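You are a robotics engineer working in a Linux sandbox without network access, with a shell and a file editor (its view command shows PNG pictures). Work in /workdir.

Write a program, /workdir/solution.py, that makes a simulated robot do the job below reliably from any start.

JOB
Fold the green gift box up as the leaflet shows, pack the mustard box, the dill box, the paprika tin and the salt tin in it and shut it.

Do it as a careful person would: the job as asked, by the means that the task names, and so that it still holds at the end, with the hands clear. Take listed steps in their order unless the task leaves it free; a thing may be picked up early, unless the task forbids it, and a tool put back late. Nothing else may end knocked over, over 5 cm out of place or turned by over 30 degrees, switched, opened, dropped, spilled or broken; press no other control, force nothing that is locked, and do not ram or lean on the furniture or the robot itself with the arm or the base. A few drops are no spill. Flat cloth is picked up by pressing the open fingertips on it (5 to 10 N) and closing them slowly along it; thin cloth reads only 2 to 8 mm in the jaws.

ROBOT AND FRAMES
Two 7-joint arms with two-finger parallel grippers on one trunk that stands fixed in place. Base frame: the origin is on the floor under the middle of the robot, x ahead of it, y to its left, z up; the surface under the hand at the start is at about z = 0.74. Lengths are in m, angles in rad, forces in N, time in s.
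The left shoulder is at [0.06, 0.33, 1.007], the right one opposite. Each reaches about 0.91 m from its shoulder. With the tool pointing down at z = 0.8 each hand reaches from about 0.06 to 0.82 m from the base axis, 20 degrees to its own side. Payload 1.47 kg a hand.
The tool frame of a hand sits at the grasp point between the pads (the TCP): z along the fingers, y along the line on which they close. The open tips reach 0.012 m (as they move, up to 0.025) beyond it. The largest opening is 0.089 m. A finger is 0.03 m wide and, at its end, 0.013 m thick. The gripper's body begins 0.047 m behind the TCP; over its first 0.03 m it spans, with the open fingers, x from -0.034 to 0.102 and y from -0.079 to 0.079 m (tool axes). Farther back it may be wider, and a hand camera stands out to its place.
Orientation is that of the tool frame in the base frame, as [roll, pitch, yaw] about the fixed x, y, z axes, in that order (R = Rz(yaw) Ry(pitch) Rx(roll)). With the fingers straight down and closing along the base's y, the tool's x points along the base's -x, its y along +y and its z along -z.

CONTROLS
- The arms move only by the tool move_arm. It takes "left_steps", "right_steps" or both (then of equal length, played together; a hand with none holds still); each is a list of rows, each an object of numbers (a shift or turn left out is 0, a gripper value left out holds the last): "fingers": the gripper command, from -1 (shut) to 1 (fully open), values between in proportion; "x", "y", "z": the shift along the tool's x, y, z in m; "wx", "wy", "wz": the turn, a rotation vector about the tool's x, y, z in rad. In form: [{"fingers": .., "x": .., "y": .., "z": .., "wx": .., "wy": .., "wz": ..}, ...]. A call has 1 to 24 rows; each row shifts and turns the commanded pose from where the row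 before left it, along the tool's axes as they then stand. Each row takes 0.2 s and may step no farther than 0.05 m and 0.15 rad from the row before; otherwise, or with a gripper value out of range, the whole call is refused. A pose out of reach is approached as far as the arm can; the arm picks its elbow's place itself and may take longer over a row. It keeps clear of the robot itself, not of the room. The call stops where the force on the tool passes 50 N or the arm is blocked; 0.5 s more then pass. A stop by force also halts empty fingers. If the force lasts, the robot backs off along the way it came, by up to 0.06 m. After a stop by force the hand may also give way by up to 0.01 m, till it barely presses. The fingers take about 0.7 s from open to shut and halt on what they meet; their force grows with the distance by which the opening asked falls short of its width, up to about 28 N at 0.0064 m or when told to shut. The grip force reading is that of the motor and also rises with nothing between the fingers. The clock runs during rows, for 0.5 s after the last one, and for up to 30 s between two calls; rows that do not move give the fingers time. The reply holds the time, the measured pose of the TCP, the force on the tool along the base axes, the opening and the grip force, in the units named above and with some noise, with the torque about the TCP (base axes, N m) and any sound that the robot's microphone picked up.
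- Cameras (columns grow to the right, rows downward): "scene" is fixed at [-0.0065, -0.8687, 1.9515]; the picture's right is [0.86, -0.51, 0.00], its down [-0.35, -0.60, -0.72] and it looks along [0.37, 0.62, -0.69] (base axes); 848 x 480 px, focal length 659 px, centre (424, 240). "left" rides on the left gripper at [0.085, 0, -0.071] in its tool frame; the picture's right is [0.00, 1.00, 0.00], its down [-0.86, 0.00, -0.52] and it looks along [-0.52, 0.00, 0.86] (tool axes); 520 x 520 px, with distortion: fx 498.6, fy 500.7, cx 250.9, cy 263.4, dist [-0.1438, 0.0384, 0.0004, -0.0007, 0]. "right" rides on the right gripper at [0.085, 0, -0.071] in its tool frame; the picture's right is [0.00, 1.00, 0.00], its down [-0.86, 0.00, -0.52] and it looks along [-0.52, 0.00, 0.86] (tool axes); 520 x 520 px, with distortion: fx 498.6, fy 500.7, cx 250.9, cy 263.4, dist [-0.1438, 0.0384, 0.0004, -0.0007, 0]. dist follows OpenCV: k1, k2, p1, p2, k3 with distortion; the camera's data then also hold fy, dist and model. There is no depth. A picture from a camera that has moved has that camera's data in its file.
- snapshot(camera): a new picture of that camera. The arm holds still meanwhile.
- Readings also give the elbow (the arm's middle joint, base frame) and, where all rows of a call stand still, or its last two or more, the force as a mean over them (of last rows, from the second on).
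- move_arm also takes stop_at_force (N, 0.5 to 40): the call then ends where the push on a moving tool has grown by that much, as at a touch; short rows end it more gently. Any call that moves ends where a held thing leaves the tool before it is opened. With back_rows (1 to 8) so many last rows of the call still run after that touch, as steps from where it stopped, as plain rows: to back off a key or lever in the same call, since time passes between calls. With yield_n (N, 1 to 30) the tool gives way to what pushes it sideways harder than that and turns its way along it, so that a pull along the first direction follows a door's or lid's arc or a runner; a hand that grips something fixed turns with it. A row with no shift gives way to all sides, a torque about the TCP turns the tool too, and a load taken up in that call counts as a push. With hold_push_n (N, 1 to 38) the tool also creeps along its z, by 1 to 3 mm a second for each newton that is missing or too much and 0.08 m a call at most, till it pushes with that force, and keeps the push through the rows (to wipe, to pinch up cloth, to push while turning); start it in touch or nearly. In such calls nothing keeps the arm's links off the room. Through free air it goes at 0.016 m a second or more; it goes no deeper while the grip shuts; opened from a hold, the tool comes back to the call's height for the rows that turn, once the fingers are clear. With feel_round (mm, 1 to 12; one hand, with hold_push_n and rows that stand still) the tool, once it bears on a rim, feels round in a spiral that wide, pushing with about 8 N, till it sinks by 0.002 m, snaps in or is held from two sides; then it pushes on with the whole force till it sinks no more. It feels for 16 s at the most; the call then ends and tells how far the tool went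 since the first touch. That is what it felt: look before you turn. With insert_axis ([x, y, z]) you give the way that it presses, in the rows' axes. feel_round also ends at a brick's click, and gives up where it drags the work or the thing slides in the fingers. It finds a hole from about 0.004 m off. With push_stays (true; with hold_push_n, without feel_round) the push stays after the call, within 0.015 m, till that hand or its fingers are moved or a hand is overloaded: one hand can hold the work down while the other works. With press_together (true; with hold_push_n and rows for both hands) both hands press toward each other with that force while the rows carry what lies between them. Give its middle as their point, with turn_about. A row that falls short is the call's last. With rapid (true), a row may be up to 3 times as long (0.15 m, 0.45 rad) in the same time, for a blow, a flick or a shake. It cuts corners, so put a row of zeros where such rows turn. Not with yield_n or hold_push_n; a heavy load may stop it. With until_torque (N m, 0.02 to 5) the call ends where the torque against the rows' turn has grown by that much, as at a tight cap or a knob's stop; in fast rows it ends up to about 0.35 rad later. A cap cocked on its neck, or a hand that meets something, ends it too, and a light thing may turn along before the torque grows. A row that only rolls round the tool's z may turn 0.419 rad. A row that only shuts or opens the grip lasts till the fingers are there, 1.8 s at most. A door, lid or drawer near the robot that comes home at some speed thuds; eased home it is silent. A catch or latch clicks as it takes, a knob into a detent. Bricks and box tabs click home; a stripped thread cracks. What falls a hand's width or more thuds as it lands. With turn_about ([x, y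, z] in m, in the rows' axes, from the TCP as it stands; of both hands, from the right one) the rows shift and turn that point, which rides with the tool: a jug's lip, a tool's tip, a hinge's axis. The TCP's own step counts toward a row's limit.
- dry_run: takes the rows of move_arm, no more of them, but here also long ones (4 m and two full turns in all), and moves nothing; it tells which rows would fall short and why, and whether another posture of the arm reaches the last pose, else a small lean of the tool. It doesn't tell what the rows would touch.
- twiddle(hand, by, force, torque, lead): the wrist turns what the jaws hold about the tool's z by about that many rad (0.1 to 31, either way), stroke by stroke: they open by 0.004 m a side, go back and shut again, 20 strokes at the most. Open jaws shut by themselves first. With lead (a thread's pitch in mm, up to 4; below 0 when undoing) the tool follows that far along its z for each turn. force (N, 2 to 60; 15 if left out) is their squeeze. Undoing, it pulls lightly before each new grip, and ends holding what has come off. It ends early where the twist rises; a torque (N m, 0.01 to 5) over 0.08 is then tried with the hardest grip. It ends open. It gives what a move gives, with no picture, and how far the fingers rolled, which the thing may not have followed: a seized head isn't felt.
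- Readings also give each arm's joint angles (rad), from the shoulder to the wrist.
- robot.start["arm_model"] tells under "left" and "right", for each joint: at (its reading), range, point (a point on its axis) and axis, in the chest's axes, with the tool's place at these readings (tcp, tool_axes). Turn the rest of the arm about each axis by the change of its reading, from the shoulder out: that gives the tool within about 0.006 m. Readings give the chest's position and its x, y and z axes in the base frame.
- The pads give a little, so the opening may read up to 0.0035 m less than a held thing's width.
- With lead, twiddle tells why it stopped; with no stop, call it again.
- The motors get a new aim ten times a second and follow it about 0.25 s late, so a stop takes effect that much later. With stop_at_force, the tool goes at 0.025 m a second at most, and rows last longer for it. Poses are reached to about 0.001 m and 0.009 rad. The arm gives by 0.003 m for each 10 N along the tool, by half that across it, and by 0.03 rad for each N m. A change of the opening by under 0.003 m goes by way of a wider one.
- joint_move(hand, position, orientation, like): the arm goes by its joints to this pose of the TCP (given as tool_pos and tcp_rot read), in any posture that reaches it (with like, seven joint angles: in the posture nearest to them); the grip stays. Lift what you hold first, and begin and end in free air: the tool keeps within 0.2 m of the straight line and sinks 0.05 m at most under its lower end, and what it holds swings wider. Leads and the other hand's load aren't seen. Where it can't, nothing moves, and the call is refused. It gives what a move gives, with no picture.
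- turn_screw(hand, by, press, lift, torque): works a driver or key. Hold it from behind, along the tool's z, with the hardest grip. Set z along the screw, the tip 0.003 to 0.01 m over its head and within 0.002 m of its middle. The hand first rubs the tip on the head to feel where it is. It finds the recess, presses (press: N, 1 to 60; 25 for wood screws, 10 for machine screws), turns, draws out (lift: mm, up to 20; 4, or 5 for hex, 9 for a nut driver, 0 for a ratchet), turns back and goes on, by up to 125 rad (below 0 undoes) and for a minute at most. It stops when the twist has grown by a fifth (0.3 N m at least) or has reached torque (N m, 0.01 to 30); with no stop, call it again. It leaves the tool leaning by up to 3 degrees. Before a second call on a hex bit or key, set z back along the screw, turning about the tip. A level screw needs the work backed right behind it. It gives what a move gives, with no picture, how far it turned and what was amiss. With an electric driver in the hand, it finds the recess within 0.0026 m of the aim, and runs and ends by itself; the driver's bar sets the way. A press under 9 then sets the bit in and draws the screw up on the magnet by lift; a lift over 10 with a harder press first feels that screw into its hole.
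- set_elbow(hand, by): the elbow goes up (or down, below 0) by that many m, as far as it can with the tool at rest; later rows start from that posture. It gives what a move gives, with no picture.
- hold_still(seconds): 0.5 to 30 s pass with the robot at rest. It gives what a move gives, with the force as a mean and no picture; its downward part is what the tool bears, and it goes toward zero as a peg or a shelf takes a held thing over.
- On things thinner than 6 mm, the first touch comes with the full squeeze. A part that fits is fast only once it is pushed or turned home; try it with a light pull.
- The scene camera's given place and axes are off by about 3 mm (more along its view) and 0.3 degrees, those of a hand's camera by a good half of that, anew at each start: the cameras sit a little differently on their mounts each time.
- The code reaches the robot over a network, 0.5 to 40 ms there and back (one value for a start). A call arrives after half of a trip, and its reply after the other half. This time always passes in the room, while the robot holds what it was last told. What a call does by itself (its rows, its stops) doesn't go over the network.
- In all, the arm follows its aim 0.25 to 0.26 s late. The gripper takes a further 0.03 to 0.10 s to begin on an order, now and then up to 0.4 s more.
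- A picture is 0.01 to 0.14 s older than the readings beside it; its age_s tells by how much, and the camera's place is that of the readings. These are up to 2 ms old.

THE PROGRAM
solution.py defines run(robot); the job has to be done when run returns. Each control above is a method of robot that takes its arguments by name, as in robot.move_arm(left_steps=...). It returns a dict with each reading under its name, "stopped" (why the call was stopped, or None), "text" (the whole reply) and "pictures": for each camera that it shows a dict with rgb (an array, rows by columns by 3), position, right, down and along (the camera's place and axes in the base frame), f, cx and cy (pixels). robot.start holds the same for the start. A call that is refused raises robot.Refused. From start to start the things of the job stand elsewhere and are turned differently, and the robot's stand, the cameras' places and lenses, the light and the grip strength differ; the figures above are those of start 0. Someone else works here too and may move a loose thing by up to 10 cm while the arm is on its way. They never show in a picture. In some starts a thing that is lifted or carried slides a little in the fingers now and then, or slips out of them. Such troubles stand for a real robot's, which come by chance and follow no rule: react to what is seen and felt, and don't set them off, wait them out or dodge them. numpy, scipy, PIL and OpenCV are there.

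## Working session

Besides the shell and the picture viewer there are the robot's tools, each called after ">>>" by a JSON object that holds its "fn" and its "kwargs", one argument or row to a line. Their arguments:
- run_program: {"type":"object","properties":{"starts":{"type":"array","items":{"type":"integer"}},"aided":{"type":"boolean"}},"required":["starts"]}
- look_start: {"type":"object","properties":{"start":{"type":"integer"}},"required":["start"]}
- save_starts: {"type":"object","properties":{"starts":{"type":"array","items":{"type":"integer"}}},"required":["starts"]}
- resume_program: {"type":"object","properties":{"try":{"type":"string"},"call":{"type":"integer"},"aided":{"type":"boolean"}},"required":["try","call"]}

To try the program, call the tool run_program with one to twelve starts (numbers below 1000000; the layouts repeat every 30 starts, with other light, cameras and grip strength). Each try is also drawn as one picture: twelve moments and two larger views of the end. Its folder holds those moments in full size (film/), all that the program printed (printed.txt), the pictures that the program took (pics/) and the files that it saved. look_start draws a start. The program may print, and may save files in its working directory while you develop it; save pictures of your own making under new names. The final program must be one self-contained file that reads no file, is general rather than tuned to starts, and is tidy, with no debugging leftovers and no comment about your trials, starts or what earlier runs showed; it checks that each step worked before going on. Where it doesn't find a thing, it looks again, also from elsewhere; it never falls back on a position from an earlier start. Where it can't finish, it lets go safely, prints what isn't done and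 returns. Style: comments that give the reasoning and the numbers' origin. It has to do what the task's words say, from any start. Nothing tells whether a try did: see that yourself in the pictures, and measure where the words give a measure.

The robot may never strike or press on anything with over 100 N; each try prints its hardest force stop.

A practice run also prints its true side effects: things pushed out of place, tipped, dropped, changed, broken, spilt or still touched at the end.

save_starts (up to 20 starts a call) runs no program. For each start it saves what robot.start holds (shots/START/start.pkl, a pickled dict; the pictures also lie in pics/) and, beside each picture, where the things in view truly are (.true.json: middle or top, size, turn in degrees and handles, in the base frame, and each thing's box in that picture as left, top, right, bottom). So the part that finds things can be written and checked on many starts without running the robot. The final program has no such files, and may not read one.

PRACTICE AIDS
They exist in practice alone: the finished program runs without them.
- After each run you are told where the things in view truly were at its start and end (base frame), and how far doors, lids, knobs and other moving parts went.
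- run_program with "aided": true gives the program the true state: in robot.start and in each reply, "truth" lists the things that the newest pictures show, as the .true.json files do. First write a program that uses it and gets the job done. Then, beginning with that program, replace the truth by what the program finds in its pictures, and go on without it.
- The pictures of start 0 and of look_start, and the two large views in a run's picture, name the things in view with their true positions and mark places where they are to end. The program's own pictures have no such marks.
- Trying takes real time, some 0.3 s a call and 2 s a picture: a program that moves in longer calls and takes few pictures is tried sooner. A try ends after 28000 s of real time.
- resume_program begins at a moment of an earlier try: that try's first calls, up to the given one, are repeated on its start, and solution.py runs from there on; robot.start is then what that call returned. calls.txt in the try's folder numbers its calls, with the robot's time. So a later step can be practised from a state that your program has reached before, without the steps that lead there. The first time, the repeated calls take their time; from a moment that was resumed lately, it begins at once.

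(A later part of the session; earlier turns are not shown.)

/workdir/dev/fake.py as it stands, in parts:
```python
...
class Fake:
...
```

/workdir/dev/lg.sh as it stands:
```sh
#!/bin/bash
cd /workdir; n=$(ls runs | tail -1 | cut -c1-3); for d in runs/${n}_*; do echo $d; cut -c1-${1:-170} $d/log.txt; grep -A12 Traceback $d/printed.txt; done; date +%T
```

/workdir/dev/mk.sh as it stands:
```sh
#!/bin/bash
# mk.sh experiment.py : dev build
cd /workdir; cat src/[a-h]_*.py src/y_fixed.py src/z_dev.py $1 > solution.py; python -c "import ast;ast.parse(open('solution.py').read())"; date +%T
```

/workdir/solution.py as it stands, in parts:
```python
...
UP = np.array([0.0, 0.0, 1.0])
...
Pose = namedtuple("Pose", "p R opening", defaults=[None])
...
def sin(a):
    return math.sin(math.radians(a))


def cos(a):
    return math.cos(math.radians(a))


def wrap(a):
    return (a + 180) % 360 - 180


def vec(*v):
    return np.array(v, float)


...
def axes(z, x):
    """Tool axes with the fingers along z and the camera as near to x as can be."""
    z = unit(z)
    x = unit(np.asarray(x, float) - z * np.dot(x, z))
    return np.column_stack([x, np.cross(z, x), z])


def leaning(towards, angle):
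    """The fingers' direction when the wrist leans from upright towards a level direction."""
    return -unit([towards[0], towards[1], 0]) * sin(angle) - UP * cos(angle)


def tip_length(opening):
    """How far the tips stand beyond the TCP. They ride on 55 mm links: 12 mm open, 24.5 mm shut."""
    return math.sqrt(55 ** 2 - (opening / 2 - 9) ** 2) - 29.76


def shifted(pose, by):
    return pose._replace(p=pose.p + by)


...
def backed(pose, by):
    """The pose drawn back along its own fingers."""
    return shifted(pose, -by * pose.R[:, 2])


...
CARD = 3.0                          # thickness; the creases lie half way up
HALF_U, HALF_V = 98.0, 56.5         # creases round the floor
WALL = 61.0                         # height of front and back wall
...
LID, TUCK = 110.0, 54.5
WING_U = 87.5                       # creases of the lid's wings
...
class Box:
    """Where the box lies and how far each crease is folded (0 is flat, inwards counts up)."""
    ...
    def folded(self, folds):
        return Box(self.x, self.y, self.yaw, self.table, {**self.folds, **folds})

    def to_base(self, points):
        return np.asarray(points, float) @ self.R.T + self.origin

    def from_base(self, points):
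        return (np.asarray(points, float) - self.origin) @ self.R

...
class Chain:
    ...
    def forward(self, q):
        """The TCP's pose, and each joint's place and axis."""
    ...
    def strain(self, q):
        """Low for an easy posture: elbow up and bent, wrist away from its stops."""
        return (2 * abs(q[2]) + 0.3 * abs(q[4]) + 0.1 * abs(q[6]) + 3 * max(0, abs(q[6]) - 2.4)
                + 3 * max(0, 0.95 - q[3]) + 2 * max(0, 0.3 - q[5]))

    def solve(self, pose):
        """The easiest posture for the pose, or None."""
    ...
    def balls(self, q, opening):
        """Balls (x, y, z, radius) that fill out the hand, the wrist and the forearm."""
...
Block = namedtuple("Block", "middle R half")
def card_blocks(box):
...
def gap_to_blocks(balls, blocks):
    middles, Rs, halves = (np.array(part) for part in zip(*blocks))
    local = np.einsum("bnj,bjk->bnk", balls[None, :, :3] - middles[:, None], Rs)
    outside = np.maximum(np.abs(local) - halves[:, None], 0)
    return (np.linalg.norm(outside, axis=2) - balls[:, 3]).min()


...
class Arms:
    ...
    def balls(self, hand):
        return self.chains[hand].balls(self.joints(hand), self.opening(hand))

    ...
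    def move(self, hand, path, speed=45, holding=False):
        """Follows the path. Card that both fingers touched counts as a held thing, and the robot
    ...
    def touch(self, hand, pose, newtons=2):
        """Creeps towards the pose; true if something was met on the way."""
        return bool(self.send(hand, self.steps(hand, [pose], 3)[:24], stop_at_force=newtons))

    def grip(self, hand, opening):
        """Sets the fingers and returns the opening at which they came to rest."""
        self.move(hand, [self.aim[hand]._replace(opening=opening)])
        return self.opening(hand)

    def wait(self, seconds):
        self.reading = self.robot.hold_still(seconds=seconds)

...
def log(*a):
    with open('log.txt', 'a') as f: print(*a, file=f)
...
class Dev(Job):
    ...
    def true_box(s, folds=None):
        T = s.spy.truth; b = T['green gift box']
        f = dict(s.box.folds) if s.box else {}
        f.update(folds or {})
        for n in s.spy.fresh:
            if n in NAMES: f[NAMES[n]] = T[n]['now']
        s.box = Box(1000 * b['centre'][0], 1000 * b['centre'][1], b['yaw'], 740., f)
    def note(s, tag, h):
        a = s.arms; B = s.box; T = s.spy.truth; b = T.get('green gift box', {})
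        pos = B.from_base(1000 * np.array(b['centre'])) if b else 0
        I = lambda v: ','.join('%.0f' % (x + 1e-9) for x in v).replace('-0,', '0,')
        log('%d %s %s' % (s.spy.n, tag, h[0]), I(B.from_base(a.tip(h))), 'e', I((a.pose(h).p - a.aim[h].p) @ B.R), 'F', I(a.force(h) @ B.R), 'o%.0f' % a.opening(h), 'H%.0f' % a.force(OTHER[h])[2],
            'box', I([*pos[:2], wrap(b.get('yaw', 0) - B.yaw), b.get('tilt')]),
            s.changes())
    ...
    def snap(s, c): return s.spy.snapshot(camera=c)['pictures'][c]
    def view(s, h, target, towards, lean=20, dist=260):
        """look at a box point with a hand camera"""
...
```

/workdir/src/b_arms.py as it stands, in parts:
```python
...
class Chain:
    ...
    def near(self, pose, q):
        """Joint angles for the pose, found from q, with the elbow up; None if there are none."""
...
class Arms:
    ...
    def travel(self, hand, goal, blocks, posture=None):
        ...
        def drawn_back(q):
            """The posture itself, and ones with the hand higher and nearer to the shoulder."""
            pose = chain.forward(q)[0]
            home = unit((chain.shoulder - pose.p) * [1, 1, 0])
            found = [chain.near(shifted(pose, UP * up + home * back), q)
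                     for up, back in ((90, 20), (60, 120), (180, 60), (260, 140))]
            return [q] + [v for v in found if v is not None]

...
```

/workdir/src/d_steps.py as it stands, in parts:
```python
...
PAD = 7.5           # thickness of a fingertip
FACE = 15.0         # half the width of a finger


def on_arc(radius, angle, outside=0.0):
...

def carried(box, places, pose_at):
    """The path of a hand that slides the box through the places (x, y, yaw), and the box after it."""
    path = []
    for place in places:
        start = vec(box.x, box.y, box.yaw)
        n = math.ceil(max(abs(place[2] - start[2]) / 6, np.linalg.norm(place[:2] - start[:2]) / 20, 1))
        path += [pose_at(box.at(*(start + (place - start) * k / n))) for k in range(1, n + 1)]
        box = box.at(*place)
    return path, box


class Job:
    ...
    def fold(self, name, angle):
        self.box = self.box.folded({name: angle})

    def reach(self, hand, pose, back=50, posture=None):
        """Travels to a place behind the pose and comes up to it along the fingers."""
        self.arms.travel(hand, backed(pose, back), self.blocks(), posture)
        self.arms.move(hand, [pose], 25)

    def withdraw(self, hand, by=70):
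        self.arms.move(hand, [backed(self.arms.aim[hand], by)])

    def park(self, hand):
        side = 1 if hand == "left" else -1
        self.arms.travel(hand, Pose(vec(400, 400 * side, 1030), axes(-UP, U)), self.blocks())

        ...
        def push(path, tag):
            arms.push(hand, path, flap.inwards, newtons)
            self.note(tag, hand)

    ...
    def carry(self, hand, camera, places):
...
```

View /workdir/dev/m.png

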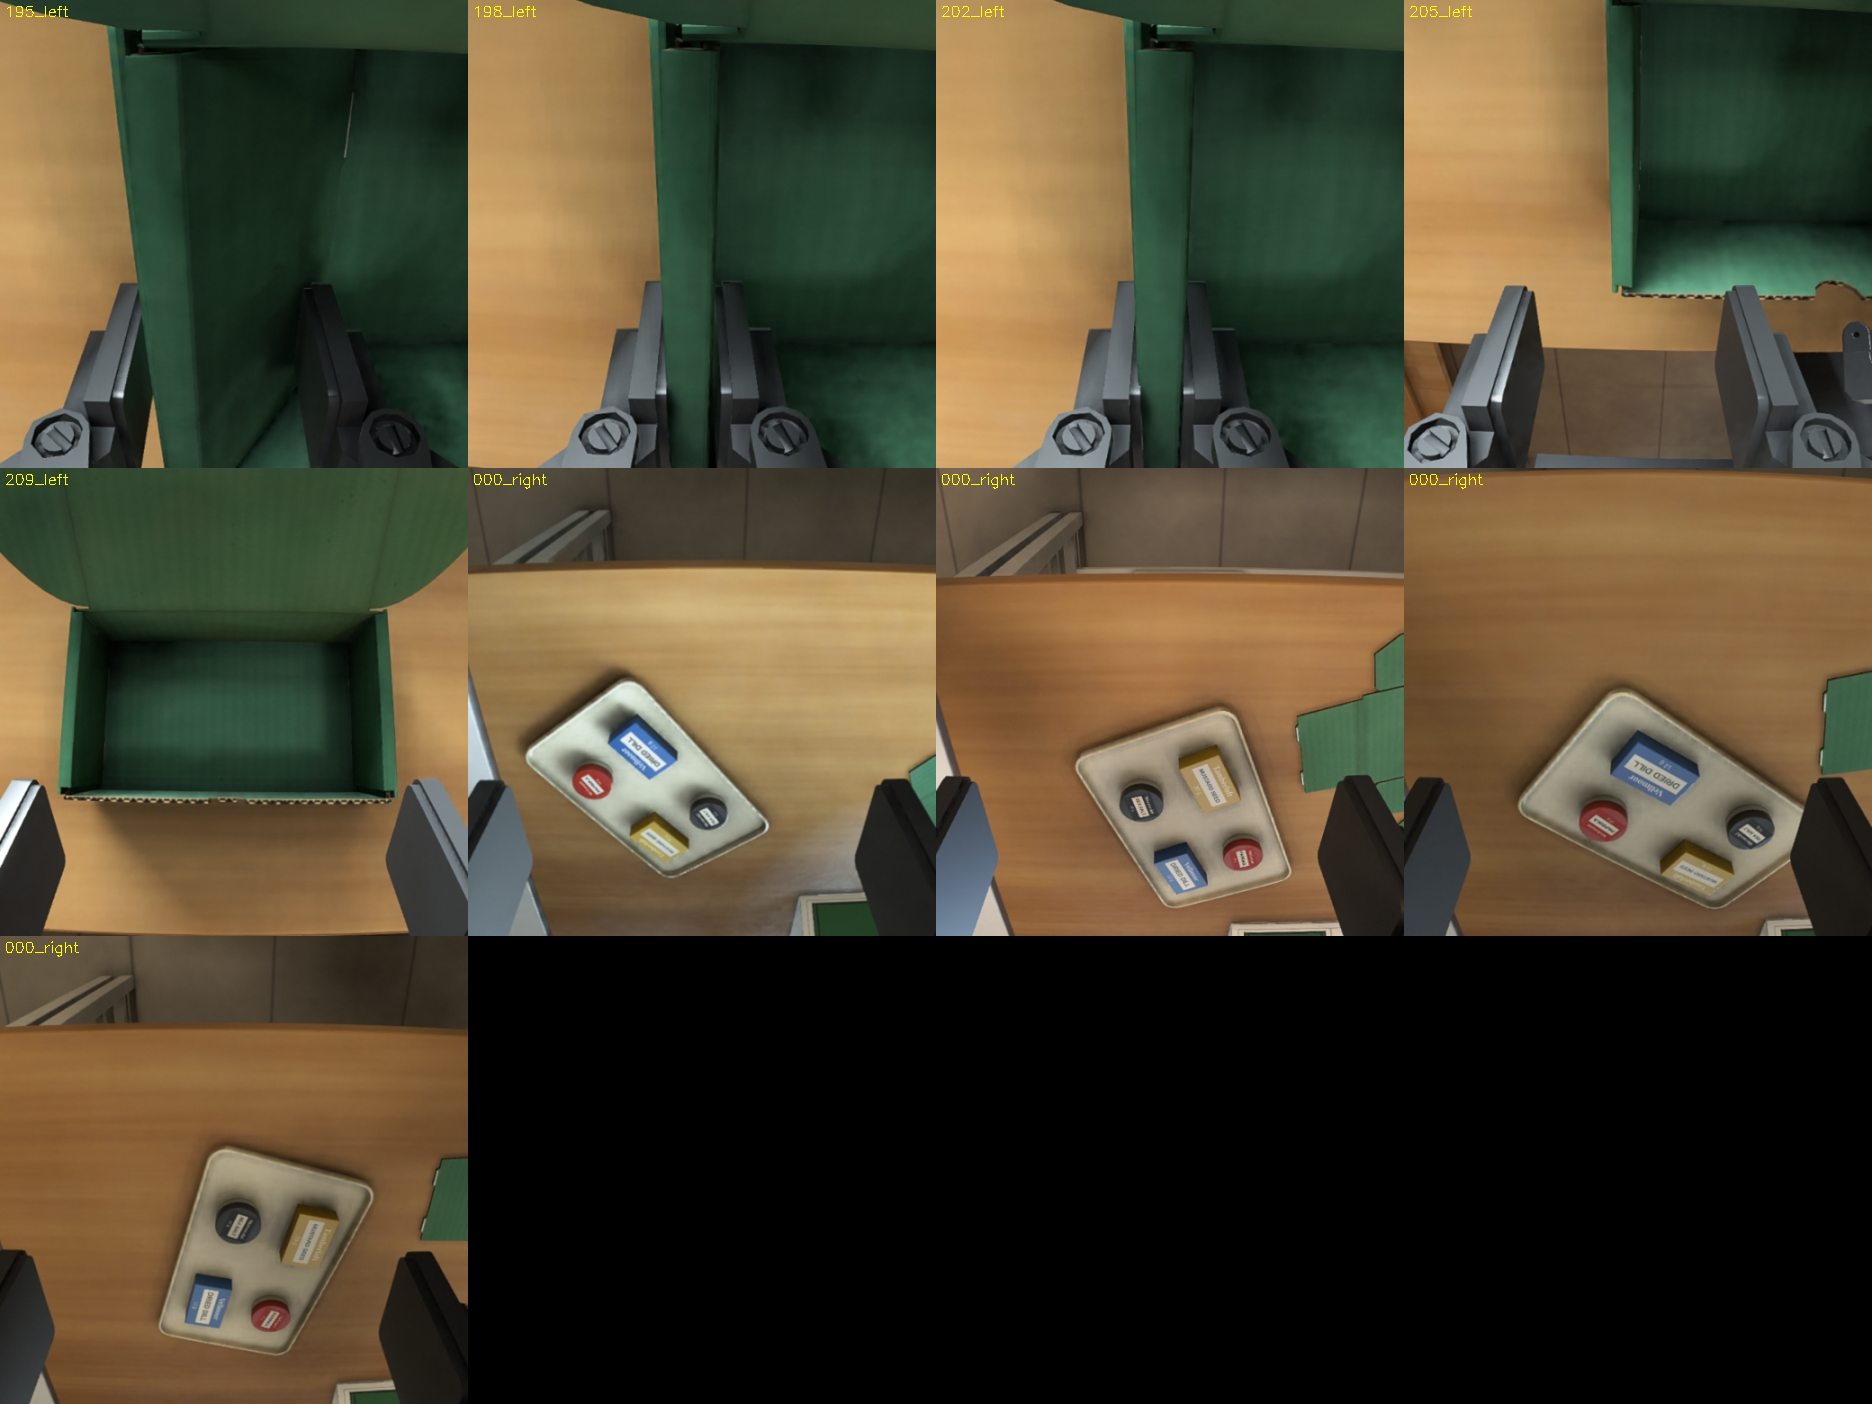

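```bash
cd /workdir; python - <<'E'
s=open('src/d_steps.py').read()
s=s.replace('''def carried(box, places, pose_at):''','''def thing_grip(middle, heading, lean, width, opening):
    """The fingers astride a spice with the camera towards `heading`, their lowest corner 5 mm above
    its foot. They lean about the line on which they close, so the pads lie flat all the same."""
    x = vec(cos(heading), sin(heading), 0)
    R = axes(leaning(-x, lean), x)
    tip = middle + UP * (5 - SPICE_HEIGHT / 2 + FACE * abs(sin(lean)))
    return Pose(tip - R[:, 2] * tip_length(width), R, opening)


def on_lid(slope, along, inside=0.0, tuck=None):
    """A point `along` the lid from its hinge or, with the tuck flap's angle, along that from its crease."""
    point = vec(0, HALF_V, CARD / 2 + WALL)
    if tuck is not None:
        point, slope = on_lid(slope, LID), slope + tuck
    return point + along * vec(0, cos(slope), sin(slope)) + inside * vec(0, -sin(slope), cos(slope))


def wing_pose(box, side, slope, past, inside, opening):
    """The hand comes from the side, its fingers astride the lid's plane and its tips `past` mm beyond the
    wing's crease; the inner finger's pad is `inside` mm before that plane."""
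    along = vec(0, cos(slope), sin(slope))
    point = on_lid(slope, 66, inside - opening / 2) + side * U * (WING_U + past)
    return box.pose(point, -side * U * cos(15) - along * sin(15), along, opening)


def lid_straddle(box, point, lean, opening, camera, finger):
    """The fingers close along v and lean to the front; the edge of the front (-1) or back (1) pad is at the point."""
    across = V * cos(lean) + UP * sin(lean)
    return box.pose(point - finger * across * opening / 2, leaning(-V, lean), camera * U, opening)


def carried(box, places, pose_at):''')
s=s.replace('''FACE = 15.0         # half the width of a finger
''','''FACE = 15.0         # half the width of a finger
SPICE_HEIGHT = 18.0
''')
s+='''
    def seat_side(self, side):
        arms, hand = self.arms, "right" if side > 0 else "left"

        def pose(w):
            return self.box.pose((side * 93, 0, w), -UP, V, 0)

        self.reach(hand, pose(72))
        for newtons in (8, 16, 25):
            arms.push(hand, [arms.aim[hand]] * 8, -UP, newtons)
            self.note("press", hand)
        self.withdraw(hand)
        self.note("pressed", hand)

    def pack(self, middle, headings, width, slot):
        arms, box, hand = self.arms, self.box, "right"
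        chain = arms.chains[hand]
        goal = box.to_base(slot)

        def cost(pose):
            q = chain.solve(pose)
            return math.inf if q is None else chain.strain(q)

        best = None
        for lean in (0, 10, -10, 20, -20):
            to = box.yaw + (90 if lean >= 15 else -90)
            for heading in headings:
                pick, place = thing_grip(middle, heading, lean, width, width + 18), thing_grip(goal, to, lean, width, 0)
                total = cost(pick) + cost(place) + 0.03 * abs(lean)
                if best is None or total < best[0]:
                    best = total, heading, to, lean
        _, heading, to, lean = best
        self.reach(hand, thing_grip(middle, heading, lean, width, width + 18), 45)
        self.note("grip %.1f h%.0f l%.0f" % (arms.grip(hand, 0), heading, lean), hand)
        bearing = math.degrees(math.atan2(*(middle - chain.shoulder)[1::-1]))
        heading, to = (bearing + wrap(a - bearing) for a in (heading, to))
        low, beside, over = middle + 30 * UP, box.to_base((190, slot[1], 45)), box.to_base((*slot[:2], 88))
        path = [thing_grip(low + k * (beside - low), heading + k * (to - heading), lean, width, 0) for k in np.linspace(0, 1, 9)]
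        path += [thing_grip(p, to, lean, width, 0) for p in (box.to_base((150, slot[1], 88)), over, goal + 5 * UP)]
        arms.move(hand, path, 30, holding=True)
        self.note("over", hand)
        arms.touch(hand, thing_grip(goal - 6 * UP, to, lean, width, 0))
        self.note("down", hand)
        arms.grip(hand, width + 6)
        arms.move(hand, [shifted(arms.aim[hand], 20 * UP), shifted(arms.aim[hand], 85 * UP)], 20)
        self.note("packed", hand)

    def fold_wing(self, side):
        """Ends with wing and lid pinched together, so that this hand now holds the lid."""
        arms, hand = self.arms, "right" if side > 0 else "left"

        def pose(past, inside, opening=38):
            return wing_pose(self.box, side, 90, past, inside, opening)

        self.reach(hand, pose(38, -22), 40)
        arms.move(hand, [pose(38, 10), pose(30, 24), pose(15, 30)], 8)
        self.note("wing 75", hand)
        arms.move(hand, [pose(0, 30), pose(-25, 28), pose(-25, 23, 29), pose(-25, 17.5, 19), pose(-25, 9.5, 11)], 8)
        self.note("wing 160", hand)
        arms.move(hand, [pose(-25, 5, 7)._replace(opening=0)] * 2)
        self.note("wing pinched", hand)

    def leave_lid(self, side, slope):
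        arms, hand = self.arms, "right" if side > 0 else "left"
        arms.move(hand, [wing_pose(self.box, side, slope, -25, inside, opening)
                         for inside, opening in ((16, 20), (32, 42), (48, 66), (62, 89))], 20)
        self.note("opened", hand)
        self.withdraw(hand, 110)
        self.note("left lid", hand)

    def bend_lid_flaps(self):
        arms, box = self.arms, self.box
        slope = box.folds["back"] + box.folds["lid"]
        self.reach("left", wing_pose(box, -1, slope, -12, 30, 60), 75)
        self.note("grip %.1f" % arms.grip("left", 0), "left")
        arms.move("left", [wing_pose(box, -1, a, -12, 0, 0) for a in np.linspace(slope, 90, 5)], 15, holding=True)
        self.fold("lid", 0)
        self.note("upright", "left")
        self.fold_wing(1)
        self.fold(("wing", 1), 172)
        arms.grip("left", 38)
        self.withdraw("left", 85)
        self.fold_wing(-1)
        self.fold(("wing", -1), 172)
        self.leave_lid(1, 90)
        self.fold(("wing", 1), 100)

        def finger(tuck, lean, off=0):
            return box.pose(on_lid(90, 42, -CARD / 2 - off, tuck) + 15 * U, leaning(-V, lean), V, 0, (-FACE, 0))

        self.reach("right", finger(0, 0, 12))
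        arms.move("right", [finger(a, max(0, a - 70) * 0.7) for a in range(0, 111, 10)], 10)
        arms.wait(4)
        self.note("tuck", "right")
        arms.move("right", [finger(a, max(0, a - 70) * 0.7) for a in (90, 70, 50, 35)], 20)
        self.fold("tuck", 60)
        self.withdraw("right", 90)
        self.park("right")
        arms.move("left", [wing_pose(box, -1, a, -25, 5, 7)._replace(opening=0) for a in range(90, 131, 10)], 15, holding=True)
        arms.wait(4)
        self.note("forward", "left")
        arms.move("left", [wing_pose(box, -1, a, -25, 5, 7)._replace(opening=0) for a in (120, 110, 103)], 15, holding=True)
        self.note("back", "left")
        self.leave_lid(-1, 103)
        self.box = self.box.folded({("wing", -1): 100, "lid": 13})

    def shut_lid(self):
        arms, box = self.arms, self.box
        slope, tuck = box.folds["back"] + box.folds["lid"], box.folds["tuck"]
        towards = -U * cos(30) + V * sin(30)
        stop = box.pose((0, HALF_V + 2, 40), leaning(towards, 45), np.cross(towards, UP), 0, (-FACE, 0))
        self.reach("left", shifted(stop, box.R @ V * 8))
        arms.move("left", [stop])
        self.note("stop", "left")

        def pose(slope, tuck, lean, off=0):
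            return lid_straddle(box, on_lid(slope, 30, -CARD / 2 - off, tuck), lean, 56, 1, -1)

        self.reach("right", pose(slope, tuck, 0, 12))
        for way in (((slope + 3, tuck + 3, 0), (120, 78, 0), (128, 87, 4), (135, 97, 8)), ((141, 107, 14), (146, 116, 20), (150, 120, 25)),
                    ((154, 118, 25), (158, 113, 25))):
            arms.move("right", [pose(*place) for place in way], 7)
            self.note("closing", "right"); self.snap("left")
        way = ((158, 22, 56), (159, 14, 68), (160, 6, 80), (163, 0, 89), (169, 0, 89), (175, 0, 89))
        arms.move("right", [lid_straddle(box, on_lid(a, 62, -CARD / 2), lean, opening, 1, 1) for a, lean, opening in way], 8)
        self.note("pressed", "right")
        arms.touch("right", lid_straddle(box, on_lid(184, 62, -CARD / 2), 0, 89, 1, 1), 6)
        self.note("flush", "right")
        self.withdraw("right", 80)
        self.note("shut", "right")
        arms.move("left", [shifted(backed(stop, 60), box.R @ V * 15)])
        self.fold("lid", 90)
'''
open('src/d_steps.py','w').write(s)
E
cat > dev/x4.py <<'E'
def things(j):
    for n in ('mustard box','dill box','paprika tin','salt tin'):
        t=j.spy.truth.get(n)
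        if t and n in j.spy.fresh: log('   ', n, j.box.from_base(1000*np.array(t['centre'])), wrap(t['yaw']-j.box.yaw), t['tilt'])
def experiment(j):
    f={'front':87,'back':91,'lid':-37,**{(w+' ear',s):90 for w in('front','back') for s in(-1,1)},**{(w,s):90 for w in('outer','strip','inner') for s in(-1,1)}}
    j.box=Box(542,264,-90,740,f); j.true_box(f)
    j.seat_side(-1); j.park('left'); j.seat_side(1); j.true_box()
    j.carry('right', 1, [vec(510,150,-85)]); j.true_box()
    for (x,y),h,w,slot in (((627,-94),(-41,139),42,(-33,2,12)),((660,-232),(-41,139),42,(33,2,12)),((713,-178),range(0,360,30),46,(-33,2,30)),((574,-148),range(0,360,30),46,(33,2,30))):
        j.pack(vec(x,y,753),h,w,slot); things(j)
    j.true_box(); j.bend_lid_flaps(); j.true_box(); log(j.box.folds)
    j.shut_lid(); j.park('left'); j.park('right'); j.arms.wait(10); j.note('end','left')
    j.view('left', (0,0,30), (0,-1), 20, 300)
E
dev/mk.sh dev/x4.py; python - <<'E'
import sys; sys.path.insert(0,'/workdir/dev')
from fake import *
S={}; exec(open('/workdir/solution.py').read(),S); S['log']=lambda *a: print(*a) if a[0]=='FAILED' else 0
S['Dev'].true_box=lambda s,f=None:None
f=Fake(S,16); S['run'](f); print(f.r['t'])
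E
```

```text
13:06:37
FAILED the right hand cannot reach [486. 264. 854.]
32.09999999999994
```

```bash
cd /workdir; sed -i "s/j.seat_side(-1); j.park('left'); j.seat_side(1); j.true_box()/j.seat_side(-1); j.true_box()/; s/j.carry('right', 1, \[vec(510,150,-85)\]); j.true_box()/j.carry('left', 1, [vec(510,150,-85)]); j.park('left'); j.true_box()/" dev/x4.py; dev/mk.sh dev/x4.py; cat > dev/fk.py <<'E'
import sys; sys.path.insert(0,'/workdir/dev')
from fake import *
S={}; exec(open('/workdir/solution.py').read(),S); S['log']=print if len(sys.argv)>1 else lambda *a: print(*a) if a[0]=='FAILED' else 0
S['Dev'].true_box=lambda s,f=None:None
f=Fake(S,16); S['run'](f); print(f.r['t'])
E
python dev/fk.py
```

```text
13:06:51
FAILED no free way for the left hand to [605. 327. 876.]
113.80000000000085
```

```bash
cd /workdir; sed -i "s/    j.true_box(); j.bend_lid_flaps()/    j.park('right'); j.true_box(); j.bend_lid_flaps()/" dev/x4.py; dev/mk.sh dev/x4.py; python dev/fk.py
```

```text
13:07:17
FAILED no free way for the left hand to [605. 327. 876.]
124.00000000000098
```

```bash
cd /workdir; cat > /tmp/t.py <<'E'
import sys; sys.path.insert(0,'/workdir/dev')
from fake import *
S={}; exec(open('/workdir/solution.py').read(),S); globals().update({k:v for k,v in S.items() if not k.startswith('__')})
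f=Fake(S,16); ch=f.ch['left']
fo={'front':87,'back':91,'lid':-37,**{(w+' ear',s):90 for w in('front','back') for s in(-1,1)},**{(w,s):90 for w in('outer','strip','inner') for s in(-1,1)}}
box=Box(510,150,-85,740,fo); bl=card_blocks(box)+[Block(vec(750, 0, 700), np.eye(3), vec(400, 900, 40))]
g=backed(wing_pose(box,-1,54,-12,30,60),75); q=ch.solve(g); print(q.round(2), g.R.round(2))
p=ch.solve(Pose(vec(400,400,1030),axes(-UP,U))); print(p.round(2))
for k in np.linspace(0,1,15):
    qq=p+k*(q-p); b=ch.balls(qq,60); print(ch.forward(qq)[0].p.round(), round(gap_to_blocks(b,bl)))
E
python /tmp/t.py
```

```text
[-0.4  0.9  0.   1.5  1.1  1.8 -1.8] [[ 0.6 -0.8 -0.1]
 [-0.2 -0.1 -1. ]
 [ 0.8  0.6 -0.2]]
[-0.2 -0.5 -0.   2.3 -0.   1.3 -0.2]
[ 400.  400. 1030.] 240
[ 412.  391. 1020.] 228
[ 425.  382. 1010.] 215
[ 438.  372. 1001.] 196
[452. 364. 990.] 178
[467. 355. 980.] 157
[482. 347. 970.] 133
[498. 340. 959.] 110
[514. 335. 948.] 86
[530. 330. 937.] 63
[546. 326. 926.] 42
[561. 324. 914.] 23
[577. 324. 902.] 10
[591. 325. 889.] 11
[605. 327. 876.] 23
```

```bash
cd /workdir; python - <<'E'
s=open('src/b_arms.py').read()
s=s.replace('''            """The posture itself, and ones with the hand higher and nearer to the shoulder."""''','''            """The posture itself, and ones with the hand drawn back, higher or nearer to the shoulder."""''')
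s=s.replace('''            found = [chain.near(shifted(pose, UP * up + home * back), q)
                     for up, back in ((90, 20), (60, 120), (180, 60), (260, 140))]''','''            found = [chain.near(shifted(backed(pose, back), UP * up + home * nearer), q) for back, up, nearer
                     in ((70, 0, 0), (0, 90, 20), (0, 60, 120), (90, 90, 40), (0, 180, 60), (0, 260, 140))]''')
open('src/b_arms.py','w').write(s)
E
dev/mk.sh dev/x4.py; python dev/fk.py
```

```text
13:07:53
FAILED the right hand cannot reach [ 596.  142. 1029.]
155.59999999999997
```

```bash
cd /workdir; python - <<'E'
s=open('src/d_steps.py').read()
i=s.index("    def bend_lid_flaps(self):")
t=s[i:]
t=t.replace('"left"','"@@"').replace('"right"','"left"').replace('"@@"','"right"')
t=t.replace("wing_pose(box, -1,","wing_pose(box, 1,")
for f in ("self.fold_wing(","self.leave_lid(",'("wing", '):
    t=t.replace(f+"1",f+"@@").replace(f+"-1",f+"1").replace(f+"@@",f+"-1")
t=t.replace("+ 15 * U","- 15 * U").replace("towards = -U * cos(30)","towards = U * cos(30)").replace("np.cross(towards, UP)","np.cross(UP, towards)")
t=t.replace("lean, 56, 1, -1)","lean, 56, -1, -1)").replace("lean, opening, 1, 1)","lean, opening, -1, 1)").replace("0, 89, 1, 1)","0, 89, -1, 1)")
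open('src/d_steps.py','w').write(s[:i]+t)
E
sed -i "s/j.park('right'); j.true_box(); j.bend/j.true_box(); j.bend/" dev/x4.py; dev/mk.sh dev/x4.py; python dev/fk.py; sed -n '/def shut_lid/,$p' src/d_steps.py
```

```text
13:08:28
  J7 right t170 [ 0.4  0.6  0.   1.9  1.7  1.1 -2.9]
  UNREACHABLE right [0.5 0.1 0.9] [ 0.4  0.6  0.   1.9  1.7  1.1 -2.9]
  J7 right t170 [ 0.4  0.6  0.   1.9  1.7  1.1 -2.9]
  UNREACHABLE right [0.5 0.1 0.9] [ 0.4  0.6  0.   1.9  1.7  1.1 -2.9]
  J7 right t170 [ 0.4  0.6  0.   1.9  1.7  1.1 -2.9]
  UNREACHABLE right [0.5 0.1 0.9] [ 0.4  0.6  0.   1.9  1.7  1.1 -2.9]
  J7 right t170 [ 0.4  0.6  0.   1.9  1.7  1.1 -2.9]
  UNREACHABLE right [0.5 0.1 0.9] [ 0.4  0.6  0.   1.9  1.7  1.1 -2.9]
  J7 right t171 [ 0.4  0.6  0.   1.9  1.7  1.1 -2.9]
  UNREACHABLE right [0.5 0.1 0.9] [ 0.4  0.6  0.   1.9  1.7  1.1 -2.9]
  J7 right t175 [ 0.4  0.6  0.   1.9  1.7  1.1 -2.9]
  UNREACHABLE right [0.5 0.1 0.9] [ 0.4  0.6  0.   1.9  1.7  1.1 -2.9]
  J7 right t175 [ 0.4  0.6  0.   1.9  1.7  1.1 -2.9]
  UNREACHABLE right [0.5 0.1 0.9] [ 0.4  0.6  0.   1.9  1.7  1.1 -2.9]
  J7 right t176 [ 0.4  0.6  0.   1.9  1.7  1.1 -2.9]
  J7 right t176 [ 0.4  0.6  0.   1.9  1.7  1.1 -2.9]
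FAILED the right hand cannot reach [619. 121. 833.]
178.9999999999993
    def shut_lid(self):
        arms, box = self.arms, self.box
        slope, tuck = box.folds["back"] + box.folds["lid"], box.folds["tuck"]
        towards = U * cos(30) + V * sin(30)
        stop = box.pose((0, HALF_V + 2, 40), leaning(towards, 45), np.cross(UP, towards), 0, (-FACE, 0))
        self.reach("right", shifted(stop, box.R @ V * 8))
        arms.move("right", [stop])
        self.note("stop", "right")

        def pose(slope, tuck, lean, off=0):
            return lid_straddle(box, on_lid(slope, 30, -CARD / 2 - off, tuck), lean, 56, -1, -1)

        self.reach("left", pose(slope, tuck, 0, 12))
        for way in (((slope + 3, tuck + 3, 0), (120, 78, 0), (128, 87, 4), (135, 97, 8)), ((141, 107, 14), (146, 116, 20), (150, 120, 25)),
                    ((154, 118, 25), (158, 113, 25))):
            arms.move("left", [pose(*place) for place in way], 7)
            self.note("closing", "left"); self.snap("right")
        way = ((158, 22, 56), (159, 14, 68), (160, 6, 80), (163, 0, 89), (169, 0, 89), (175, 0, 89))
        arms.move("left", [lid_straddle(box, on_lid(a, 62, -CARD / 2), lean, opening, -1, 1) for a, lean, opening in way], 8)
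        self.note("pressed", "left")
        arms.touch("left", lid_straddle(box, on_lid(184, 62, -CARD / 2), 0, 89, -1, 1), 6)
        self.note("flush", "left")
        self.withdraw("left", 80)
        self.note("shut", "left")
        arms.move("right", [shifted(backed(stop, 60), box.R @ V * 15)])
        self.fold("lid", 90)
```

```bash
cd /workdir; cat > /tmp/t.py <<'E'
import sys; sys.path.insert(0,'/workdir/dev')
from fake import *
S={}; exec(open('/workdir/solution.py').read(),S); globals().update({k:v for k,v in S.items() if not k.startswith('__')})
f=Fake(S,16)
def st(h,p):
    q=f.ch[h].solve(p); return '  -- ' if q is None else '%5.1f'%f.ch[h].strain(q)
def wp(box,side,slope,cam,tilt=15):
    along = vec(0, cos(slope), sin(slope))
    return box.pose(on_lid(slope, 66) + side * U * 70, -side * U * cos(tilt) - along * sin(tilt), cam*along, 0)
for x in (480,550):
  for y in (50,150,230):
    for yaw in (-75,-90,-105,-120):
        box=Box(x,y,yaw,740); o='%d %d %4d '%(x,y,yaw)
        for h,s in(('right',1),('left',-1)):
            o+='| %s up'%h[0]+''.join(st(h,wp(box,s,a,1)) for a in(53,90,125))+' dn'+''.join(st(h,wp(box,s,a,-1)) for a in(53,90,125))
            t=s*U*cos(25)+V*sin(25)
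            o+=' stop'+st(h,backed(box.pose((0, HALF_V + 2, 40), leaning(t, 45), s*np.cross(UP, t), 0, (-FACE, 0)),40))
            o+=' top'+st(h,backed(box.pose(on_lid(90,42,-12,0),-UP,V,0),30))
        print(o)
E
python /tmp/t.py
```

```text
480 50  -75 | r up  0.5  0.7  --  dn  0.5  0.5  0.5 stop  0.3 top  0.1| l up  0.6  1.5  2.2 dn  0.6  0.5  0.6 stop  0.4 top  0.1
480 50  -90 | r up  0.6  1.1  2.5 dn  0.6  0.5  0.6 stop  0.3 top  0.1| l up  0.6  1.1  2.4 dn  0.5  0.5  0.5 stop  0.3 top  0.1
480 50 -105 | r up  0.7  1.6  2.2 dn  0.6  0.6  0.7 stop  0.4 top  0.1| l up  0.5  0.8  --  dn  0.5  0.4  0.4 stop  0.3 top  0.0
480 50 -120 | r up  0.8  2.2  --  dn  0.7  0.7  0.9 stop  0.5 top  0.1| l up  --   0.6  --  dn  --   0.4  0.3 stop  0.3 top  0.0
480 150  -75 | r up  0.6  0.7  --  dn  0.6  0.5  0.5 stop  1.0 top  -- | l up  0.6  1.4  2.2 dn  0.5  0.5  0.5 stop  0.4 top  0.1
480 150  -90 | r up  0.6  1.1  --  dn  0.6  0.6  0.6 stop  0.3 top  -- | l up  0.5  1.1  --  dn  0.5  0.4  0.4 stop  0.3 top  0.0
480 150 -105 | r up  0.8  1.7  --  dn  0.7  0.7  0.8 stop  0.4 top  1.1| l up  0.5  0.8  --  dn  0.5  0.4  0.4 stop  0.3 top  0.0
480 150 -120 | r up  0.9  2.5  --  dn  0.8  0.8  0.9 stop  0.5 top  0.3| l up  --   0.6  --  dn  --   0.4  0.3 stop  0.3 top  0.0
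480 230  -75 | r up  0.9  0.7  --  dn  0.9  0.6  0.5 stop  --  top  -- | l up  0.5  1.3  2.2 dn  0.5  0.4  0.4 stop  0.3 top  0.1
480 230  -90 | r up  0.7  1.0  --  dn  0.6  0.6  0.7 stop  0.3 top  -- | l up  0.5  1.0  --  dn  0.4  0.4  0.4 stop  0.3 top  0.0
480 230 -105 | r up  0.8  1.7  --  dn  0.7  0.7  0.8 stop  0.4 top  -- | l up  0.5  0.8  --  dn  0.4  0.4  0.3 stop  0.3 top  0.0
480 230 -120 | r up  0.9  2.7  --  dn  0.8  0.9  --  stop  0.4 top  -- | l up  --   0.6  --  dn  --   0.3  0.3 stop  0.2 top  0.0
550 50  -75 | r up  --   0.6  --  dn  --   0.5  0.5 stop  --  top  -- | l up  0.6  1.2  2.4 dn  0.6  0.5  0.6 stop  0.3 top  0.1
550 50  -90 | r up  0.6  0.8  --  dn  0.6  0.5  0.5 stop  0.3 top  1.7| l up  0.6  0.8  --  dn  0.5  0.5  0.5 stop  0.3 top  0.1
550 50 -105 | r up  0.7  1.3  2.4 dn  0.6  0.6  0.7 stop  0.3 top  0.6| l up  2.0  0.6  --  dn  2.0  0.4  0.4 stop  1.1 top  0.0
550 50 -120 | r up  0.8  1.9  --  dn  0.7  0.7  0.8 stop  0.4 top  0.1| l up  --   1.5  --  dn  --   1.4  0.4 stop  --  top  0.0
550 150  -75 | r up  --   0.6  --  dn  --   0.5  0.5 stop  --  top  -- | l up  0.6  1.1  --  dn  0.5  0.5  0.5 stop  0.3 top  0.1
550 150  -90 | r up  0.6  0.7  --  dn  0.6  0.6  0.6 stop  1.0 top  -- | l up  0.5  0.7  --  dn  0.5  0.4  0.4 stop  0.3 top  0.0
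550 150 -105 | r up  0.7  1.3  --  dn  0.7  0.7  0.7 stop  0.3 top  -- | l up  --   0.6  --  dn  --   0.4  0.4 stop  0.6 top  0.0
550 150 -120 | r up  0.8  2.1  --  dn  0.8  0.8  0.9 stop  0.4 top  -- | l up  --   --   --  dn  --   --   0.3 stop  --  top  0.0
550 230  -75 | r up  --   0.6  --  dn  --   0.5  0.5 stop  --  top  -- | l up  0.5  1.0  --  dn  0.5  0.5  0.4 stop  0.3 top  0.1
550 230  -90 | r up  0.6  0.8  --  dn  0.6  0.6  0.6 stop  --  top  -- | l up  0.5  0.7  --  dn  0.5  0.4  0.4 stop  0.3 top  0.0
550 230 -105 | r up  0.7  1.3  --  dn  0.7  0.7  0.8 stop  0.3 top  -- | l up  --   0.5  --  dn  --   0.4  0.3 stop  0.8 top  0.0
550 230 -120 | r up  0.9  2.3  --  dn  0.8  0.8  --  stop  0.4 top  -- | l up  --   --   --  dn  --   --   0.3 stop  --  top  0.0
```

```bash
cd /workdir; sed -i 's/-side \* U \* cos(15) - along \* sin(15), along, opening)/-side * U * cos(15) - along * sin(15), -along, opening)/; s/towards = U \* cos(30) + V \* sin(30)/towards = U * cos(25) + V * sin(25)/' src/d_steps.py; sed -i 's/vec(510,150,-85)/vec(510,150,-90)/' dev/x4.py; dev/mk.sh dev/x4.py; python dev/fk.py; sed -n 168,173p runs/024_start16/calls.txt
```

```text
13:09:54
229.29999999999748
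168 372.4 s move_arm
169 375.1 s move_arm
170 375.1 s snapshot
171 375.1 s snapshot
```

>>> {"fn": "resume_program", "kwargs": {
  "try": "024_start16",
  "call": 169,
  "aided": true
}}

```text
start 16: the program ran to its end; ended at 622 s after 100 calls; force stops 0; side effects: none; picture: runs/025_start16/film.png
truly, at the start (base frame, m): green gift box middle [0.526, 0.138, 0.741], turned 35.0 degrees; mustard box middle [0.627, -0.094, 0.753], turned -41.0 degrees; green gift box inside top [0.524, 0.141, 0.743], turned 35.0 degrees; dill box middle [0.66, -0.232, 0.753], turned -41.0 degrees; paprika tin middle [0.713, -0.178, 0.753], turned -50.0 degrees; salt tin middle [0.574, -0.148, 0.753], turned -50.0 degrees; green gift box left back ear middle [0.379, 0.138, 0.741], turned to 0.0 degrees (shut 90.0, open 0.0); green gift box back wall middle [0.476, 0.209, 0.741], turned to -0.0 degrees (shut 90.0, open 0.0); green gift box left outer wall middle [0.421, 0.063, 0.741], turned to -0.0 degrees (shut 90.0, open 0.0); green gift box left lid wing middle [0.337, 0.216, 0.741], turned to -0.0 degrees (shut 90.0, open 0.0); green gift box lid middle [0.426, 0.279, 0.741], turned to -0.0 degrees (shut 90.0, open 0.0); green gift box left wall top middle [0.393, 0.044, 0.741], turned to -0.0 degrees (shut 90.0, open 0.0); green gift box left inner wall middle [0.366, 0.024, 0.741], turned to -0.0 degrees (shut 90.0, open 0.0); green gift box left front ear middle [0.478, -0.001, 0.741], turned to -0.0 degrees (shut 90.0, open 0.0); green gift box front wall middle [0.576, 0.067, 0.741], turned to 0.0 degrees (shut 90.0, open 0.0); green gift box right back ear middle [0.574, 0.277, 0.741], turned to 0.0 degrees (shut 90.0, open 0.0)
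truly, at the end (base frame, m): green gift box middle [0.302, 0.271, 0.088], turned -103.0 degrees; mustard box middle [0.512, 0.183, 0.749], turned -180.0 degrees; green gift box inside top [0.298, 0.272, 0.089], turned -103.0 degrees; dill box middle [0.511, 0.117, 0.749], turned -180.0 degrees; paprika tin middle [0.511, 0.182, 0.767], turned 130.0 degrees; salt tin middle [0.513, 0.117, 0.767], turned 100.0 degrees; seasoning tray middle [0.643, -0.163, 0.746], turned -44.0 degrees
truly, parts that move: green gift box left back ear turns from 90 (shut) to 0 (open) degrees: 0 at the start, 0 to 90 on the way, 89.5 at the end; green gift box back wall turns from 90 (shut) to 0 (open) degrees: -0 at the start, -0 to 91.3 on the way, 91.2 at the end; green gift box left outer wall turns from 90 (shut) to 0 (open) degrees: -0 at the start, -0 to 90.4 on the way, 89.6 at the end; green gift box left lid wing turns from 90 (shut) to 0 (open) degrees: -0 at the start, -0 to -0 on the way, 0 at the end; green gift box lid turns from 90 (shut) to 0 (open) degrees: -0 at the start, -38.5 to -0 on the way, -38.5 at the end; green gift box left wall top turns from 90 (shut) to 0 (open) degrees: -0 at the start, -0 to -0 on the way, -0 at the end; green gift box left inner wall turns from 90 (shut) to 0 (open) degrees: -0 at the start, -0 to 101.7 on the way, 85.7 at the end; green gift box left front ear turns from 90 (shut) to 0 (open) degrees: -0 at the start, -0 to 90 on the way, 89.5 at the end
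```

```bash
cd /workdir; dev/lg.sh 200
```

```text
runs/025_start16
   TEXT left joints allow a turn about the tool's z of: [4.189, -3.84] 
   TEXT heard: click, click ['stopped', 'text', 't', "left joints allow a turn about the tool's z of", 'heard', 'truth', 'pictures']
3 press l -92,1,64 e 0,0,6 F 0,-2,6 o0 H-0 box 0,1,0,0 fw=87 l=-37 rwt=80 lfe=90 liw=97 riw=99 low=90 row=90 lbe=90 bw=91
4 press l -92,1,64 e 0,0,16 F 0,-5,16 o0 H0 box 0,1,0,0 liw=92
5 press l -92,1,63 e 0,0,24 F 1,-10,24 o0 H0 box 0,1,0,0 liw=86
6 pressed l -92,-2,119 e 0,0,0 F 0,-1,0 o0 H-0 box 0,1,0,0 
9 grip 3.3 l -1,-56,31 e 0,0,0 F 0,0,0 o3 H0 box 0,1,0,0 fw=89
12 carried l 1,-56,102 e 1,0,0 F 1,-1,0 o45 H1 box 0,0,0,0 
   TEXT right joints allow a turn about the tool's z of: [2.443, -4.538] 
16 grip 42.0 h-41 l0 r 245,117,9 e 0,0,-0 F 0,0,0 o42 H0 box 0,0,0,0 
18 over r -34,2,14 e 0,0,1 F 0,0,-1 o42 H0 box -177,-170,0,57 l=-38 tf=1
   TEXT heard: thud 
   TEXT stopped in row 4 (right hand): the force on the tool changed by as much as was asked; the commanded pose now lies on the row's line, as far along as the tool got 
19 down r -33,2,5 e 0,0,0 F 0,0,0 o42 H-0 box -119,-205,-13,139 
21 packed r -33,2,89 e 0,0,-1 F 0,0,-1 o48 H1 box -119,-206,-13,139 
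    mustard box [-33.   2.   9.] -90.0 0
    dill box [382. 150.  13.] 49.0 0
    paprika tin [328. 203.  13.] 40.0 0
    salt tin [298.  64.  13.] 40.0 0
25 grip 41.2 h-41 l0 r 380,149,10 e -1,0,0 F 0,0,0 o41 H-0 box -120,-206,-13,140 
27 over r 33,1,13 e 0,0,0 F 1,0,0 o41 H1 box -120,-206,-13,140 
28 down r 33,3,6 e 0,0,0 F 1,0,0 o41 H0 box -120,-206,-13,140 
30 packed r 34,1,92 e 0,-1,0 F 0,0,-0 o48 H1 box -120,-206,-13,140 
    mustard box [-33.   2.   9.] -90.0 0
    dill box [33.  1.  9.] -90.0 0
    paprika tin [328. 203.  13.] 40.0 0
    salt tin [298.  64.  13.] 40.0 0
34 grip 46.0 h0 l0 r 329,202,9 e 0,0,-0 F 0,0,0 o46 H0 box -120,-207,-13,140 
36 over r -34,3,33 e 0,1,1 F 0,0,-1 o46 H-0 box -120,-207,-13,140 
37 down r -32,1,23 e 0,0,0 F -1,0,0 o46 H-0 box -120,-207,-13,140 
39 packed r -33,1,109 e 0,0,0 F 1,0,0 o51 H0 box -120,-207,-13,140 
    mustard box [-33.   2.   9.] -90.0 0
    dill box [33.  1.  9.] -90.0 0
    paprika tin [-32.   1.  27.] -140.0 0
    salt tin [298.  64.  13.] 40.0 0
43 grip 45.8 h30 l0 r 298,65,9 e 0,0,-0 F 0,0,0 o46 H0 box -120,-207,-13,140 
45 over r 33,1,33 e 0,-1,2 F 0,-1,-2 o46 H-0 box -120,-207,-13,140 
46 down r 33,2,23 e 0,0,0 F 0,0,0 o46 H0 box -120,-207,-13,140 
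48 packed r 31,-1,109 e -1,-1,-0 F 0,0,0 o52 H-0 box -120,-207,-13,140 
    mustard box [-33.   2.   9.] -90.0 0
    dill box [33.  1.  9.] -90.0 0
    paprika tin [-32.   1.  27.] -140.0 0
    salt tin [33.  3. 27.] -170.0 0
53 grip 0.1 r 71,96,115 e 0,0,-0 F 0,0,0 o0 H0 box 0,0,0,140 
54 upright r 76,57,128 e 0,0,-0 F 0,-2,-0 o0 H0 box 0,0,0,140 
57 wing 75 l -103,45,128 e 0,0,-0 F -1,0,-0 o38 H1 box 0,0,0,140 
58 wing 160 l -63,53,129 e 0,1,-0 F 1,0,-1 o11 H-0 box 0,0,0,140 
59 wing pinched l -63,56,129 e 0,1,0 F 0,0,0 o0 H-0 box 0,0,0,140 
64 wing 75 r 103,46,128 e 0,0,-0 F 0,1,0 o38 H-0 box 0,0,0,140 
65 wing 160 r 63,52,128 e 0,0,-0 F 0,0,0 o11 H0 box 0,0,0,140 
66 wing pinched r 63,55,128 e 0,0,-1 F 0,0,-1 o0 H0 box 0,0,0,140 
67 opened l -63,39,129 e 0,0,0 F 0,0,-0 o89 H-0 box 0,0,0,140 
68 left lid l -169,39,158 e 0,0,0 F 0,0,1 o89 H-1 box 0,0,0,140 
73 tuck l -16,31,167 e -1,1,0 F 0,0,0 o0 H-0 box 0,-1,0,140 
78 forward r 63,12,112 e 0,0,0 F 0,0,-0 o0 H-0 box -1,-1,0,140 
79 back r 63,40,127 e 0,0,0 F -1,1,-0 o0 H-0 box -1,-1,0,140 
80 opened r 64,25,123 e 1,0,0 F -1,-1,-0 o89 H-0 box -1,-1,0,140 
81 left lid r 168,18,149 e -1,0,-1 F -1,0,1 o89 H0 box -1,-1,0,140 
{'front': 89.4, 'back': 90.7, 'lid': 13, ('front ear', -1): 89.5, ('front ear', 1): 90, ('back ear', -1): 89.5, ('back ear', 1): 90, ('outer', -1): 89.6, ('outer', 1): 89.6, ('strip', -1): 90, ('strip
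84 stop r -7,72,41 e 0,0,0 F 1,0,0 o0 H0 box 0,0,0,140 
87 closing l 0,-14,122 e 0,0,0 F 0,-1,-0 o56 H-1 box 0,0,0,140 
   TEXT taken 
   TEXT left hand out of reach, approached as far as the arm can: row 3 (row 3: the arm would meet the robot's body; short by 0.004 m and 0.052 rad) 
89 closing l 0,-15,112 e 0,2,8 F -1,0,0 o56 H0 box 0,0,0,140 
91 closing l 0,-15,112 e 0,6,17 F 1,0,0 o56 H-0 box 0,0,0,140 
93 pressed l 0,-15,112 e 0,18,31 F 0,-1,-0 o56 H0 box 0,0,0,140 
94 flush l 0,-18,118 e 0,17,35 F 0,0,-0 o89 H0 box 0,0,0,140 
95 shut l 0,-36,195 e 0,4,19 F 0,0,0 o89 H1 box 0,0,0,140 
99 end l -148,62,305 e 0,-3,16 F 0,0,0 o89 H-0 box 0,0,0,140 
FAILED the left hand cannot reach [204. 294. 941.]
13:23:02
```

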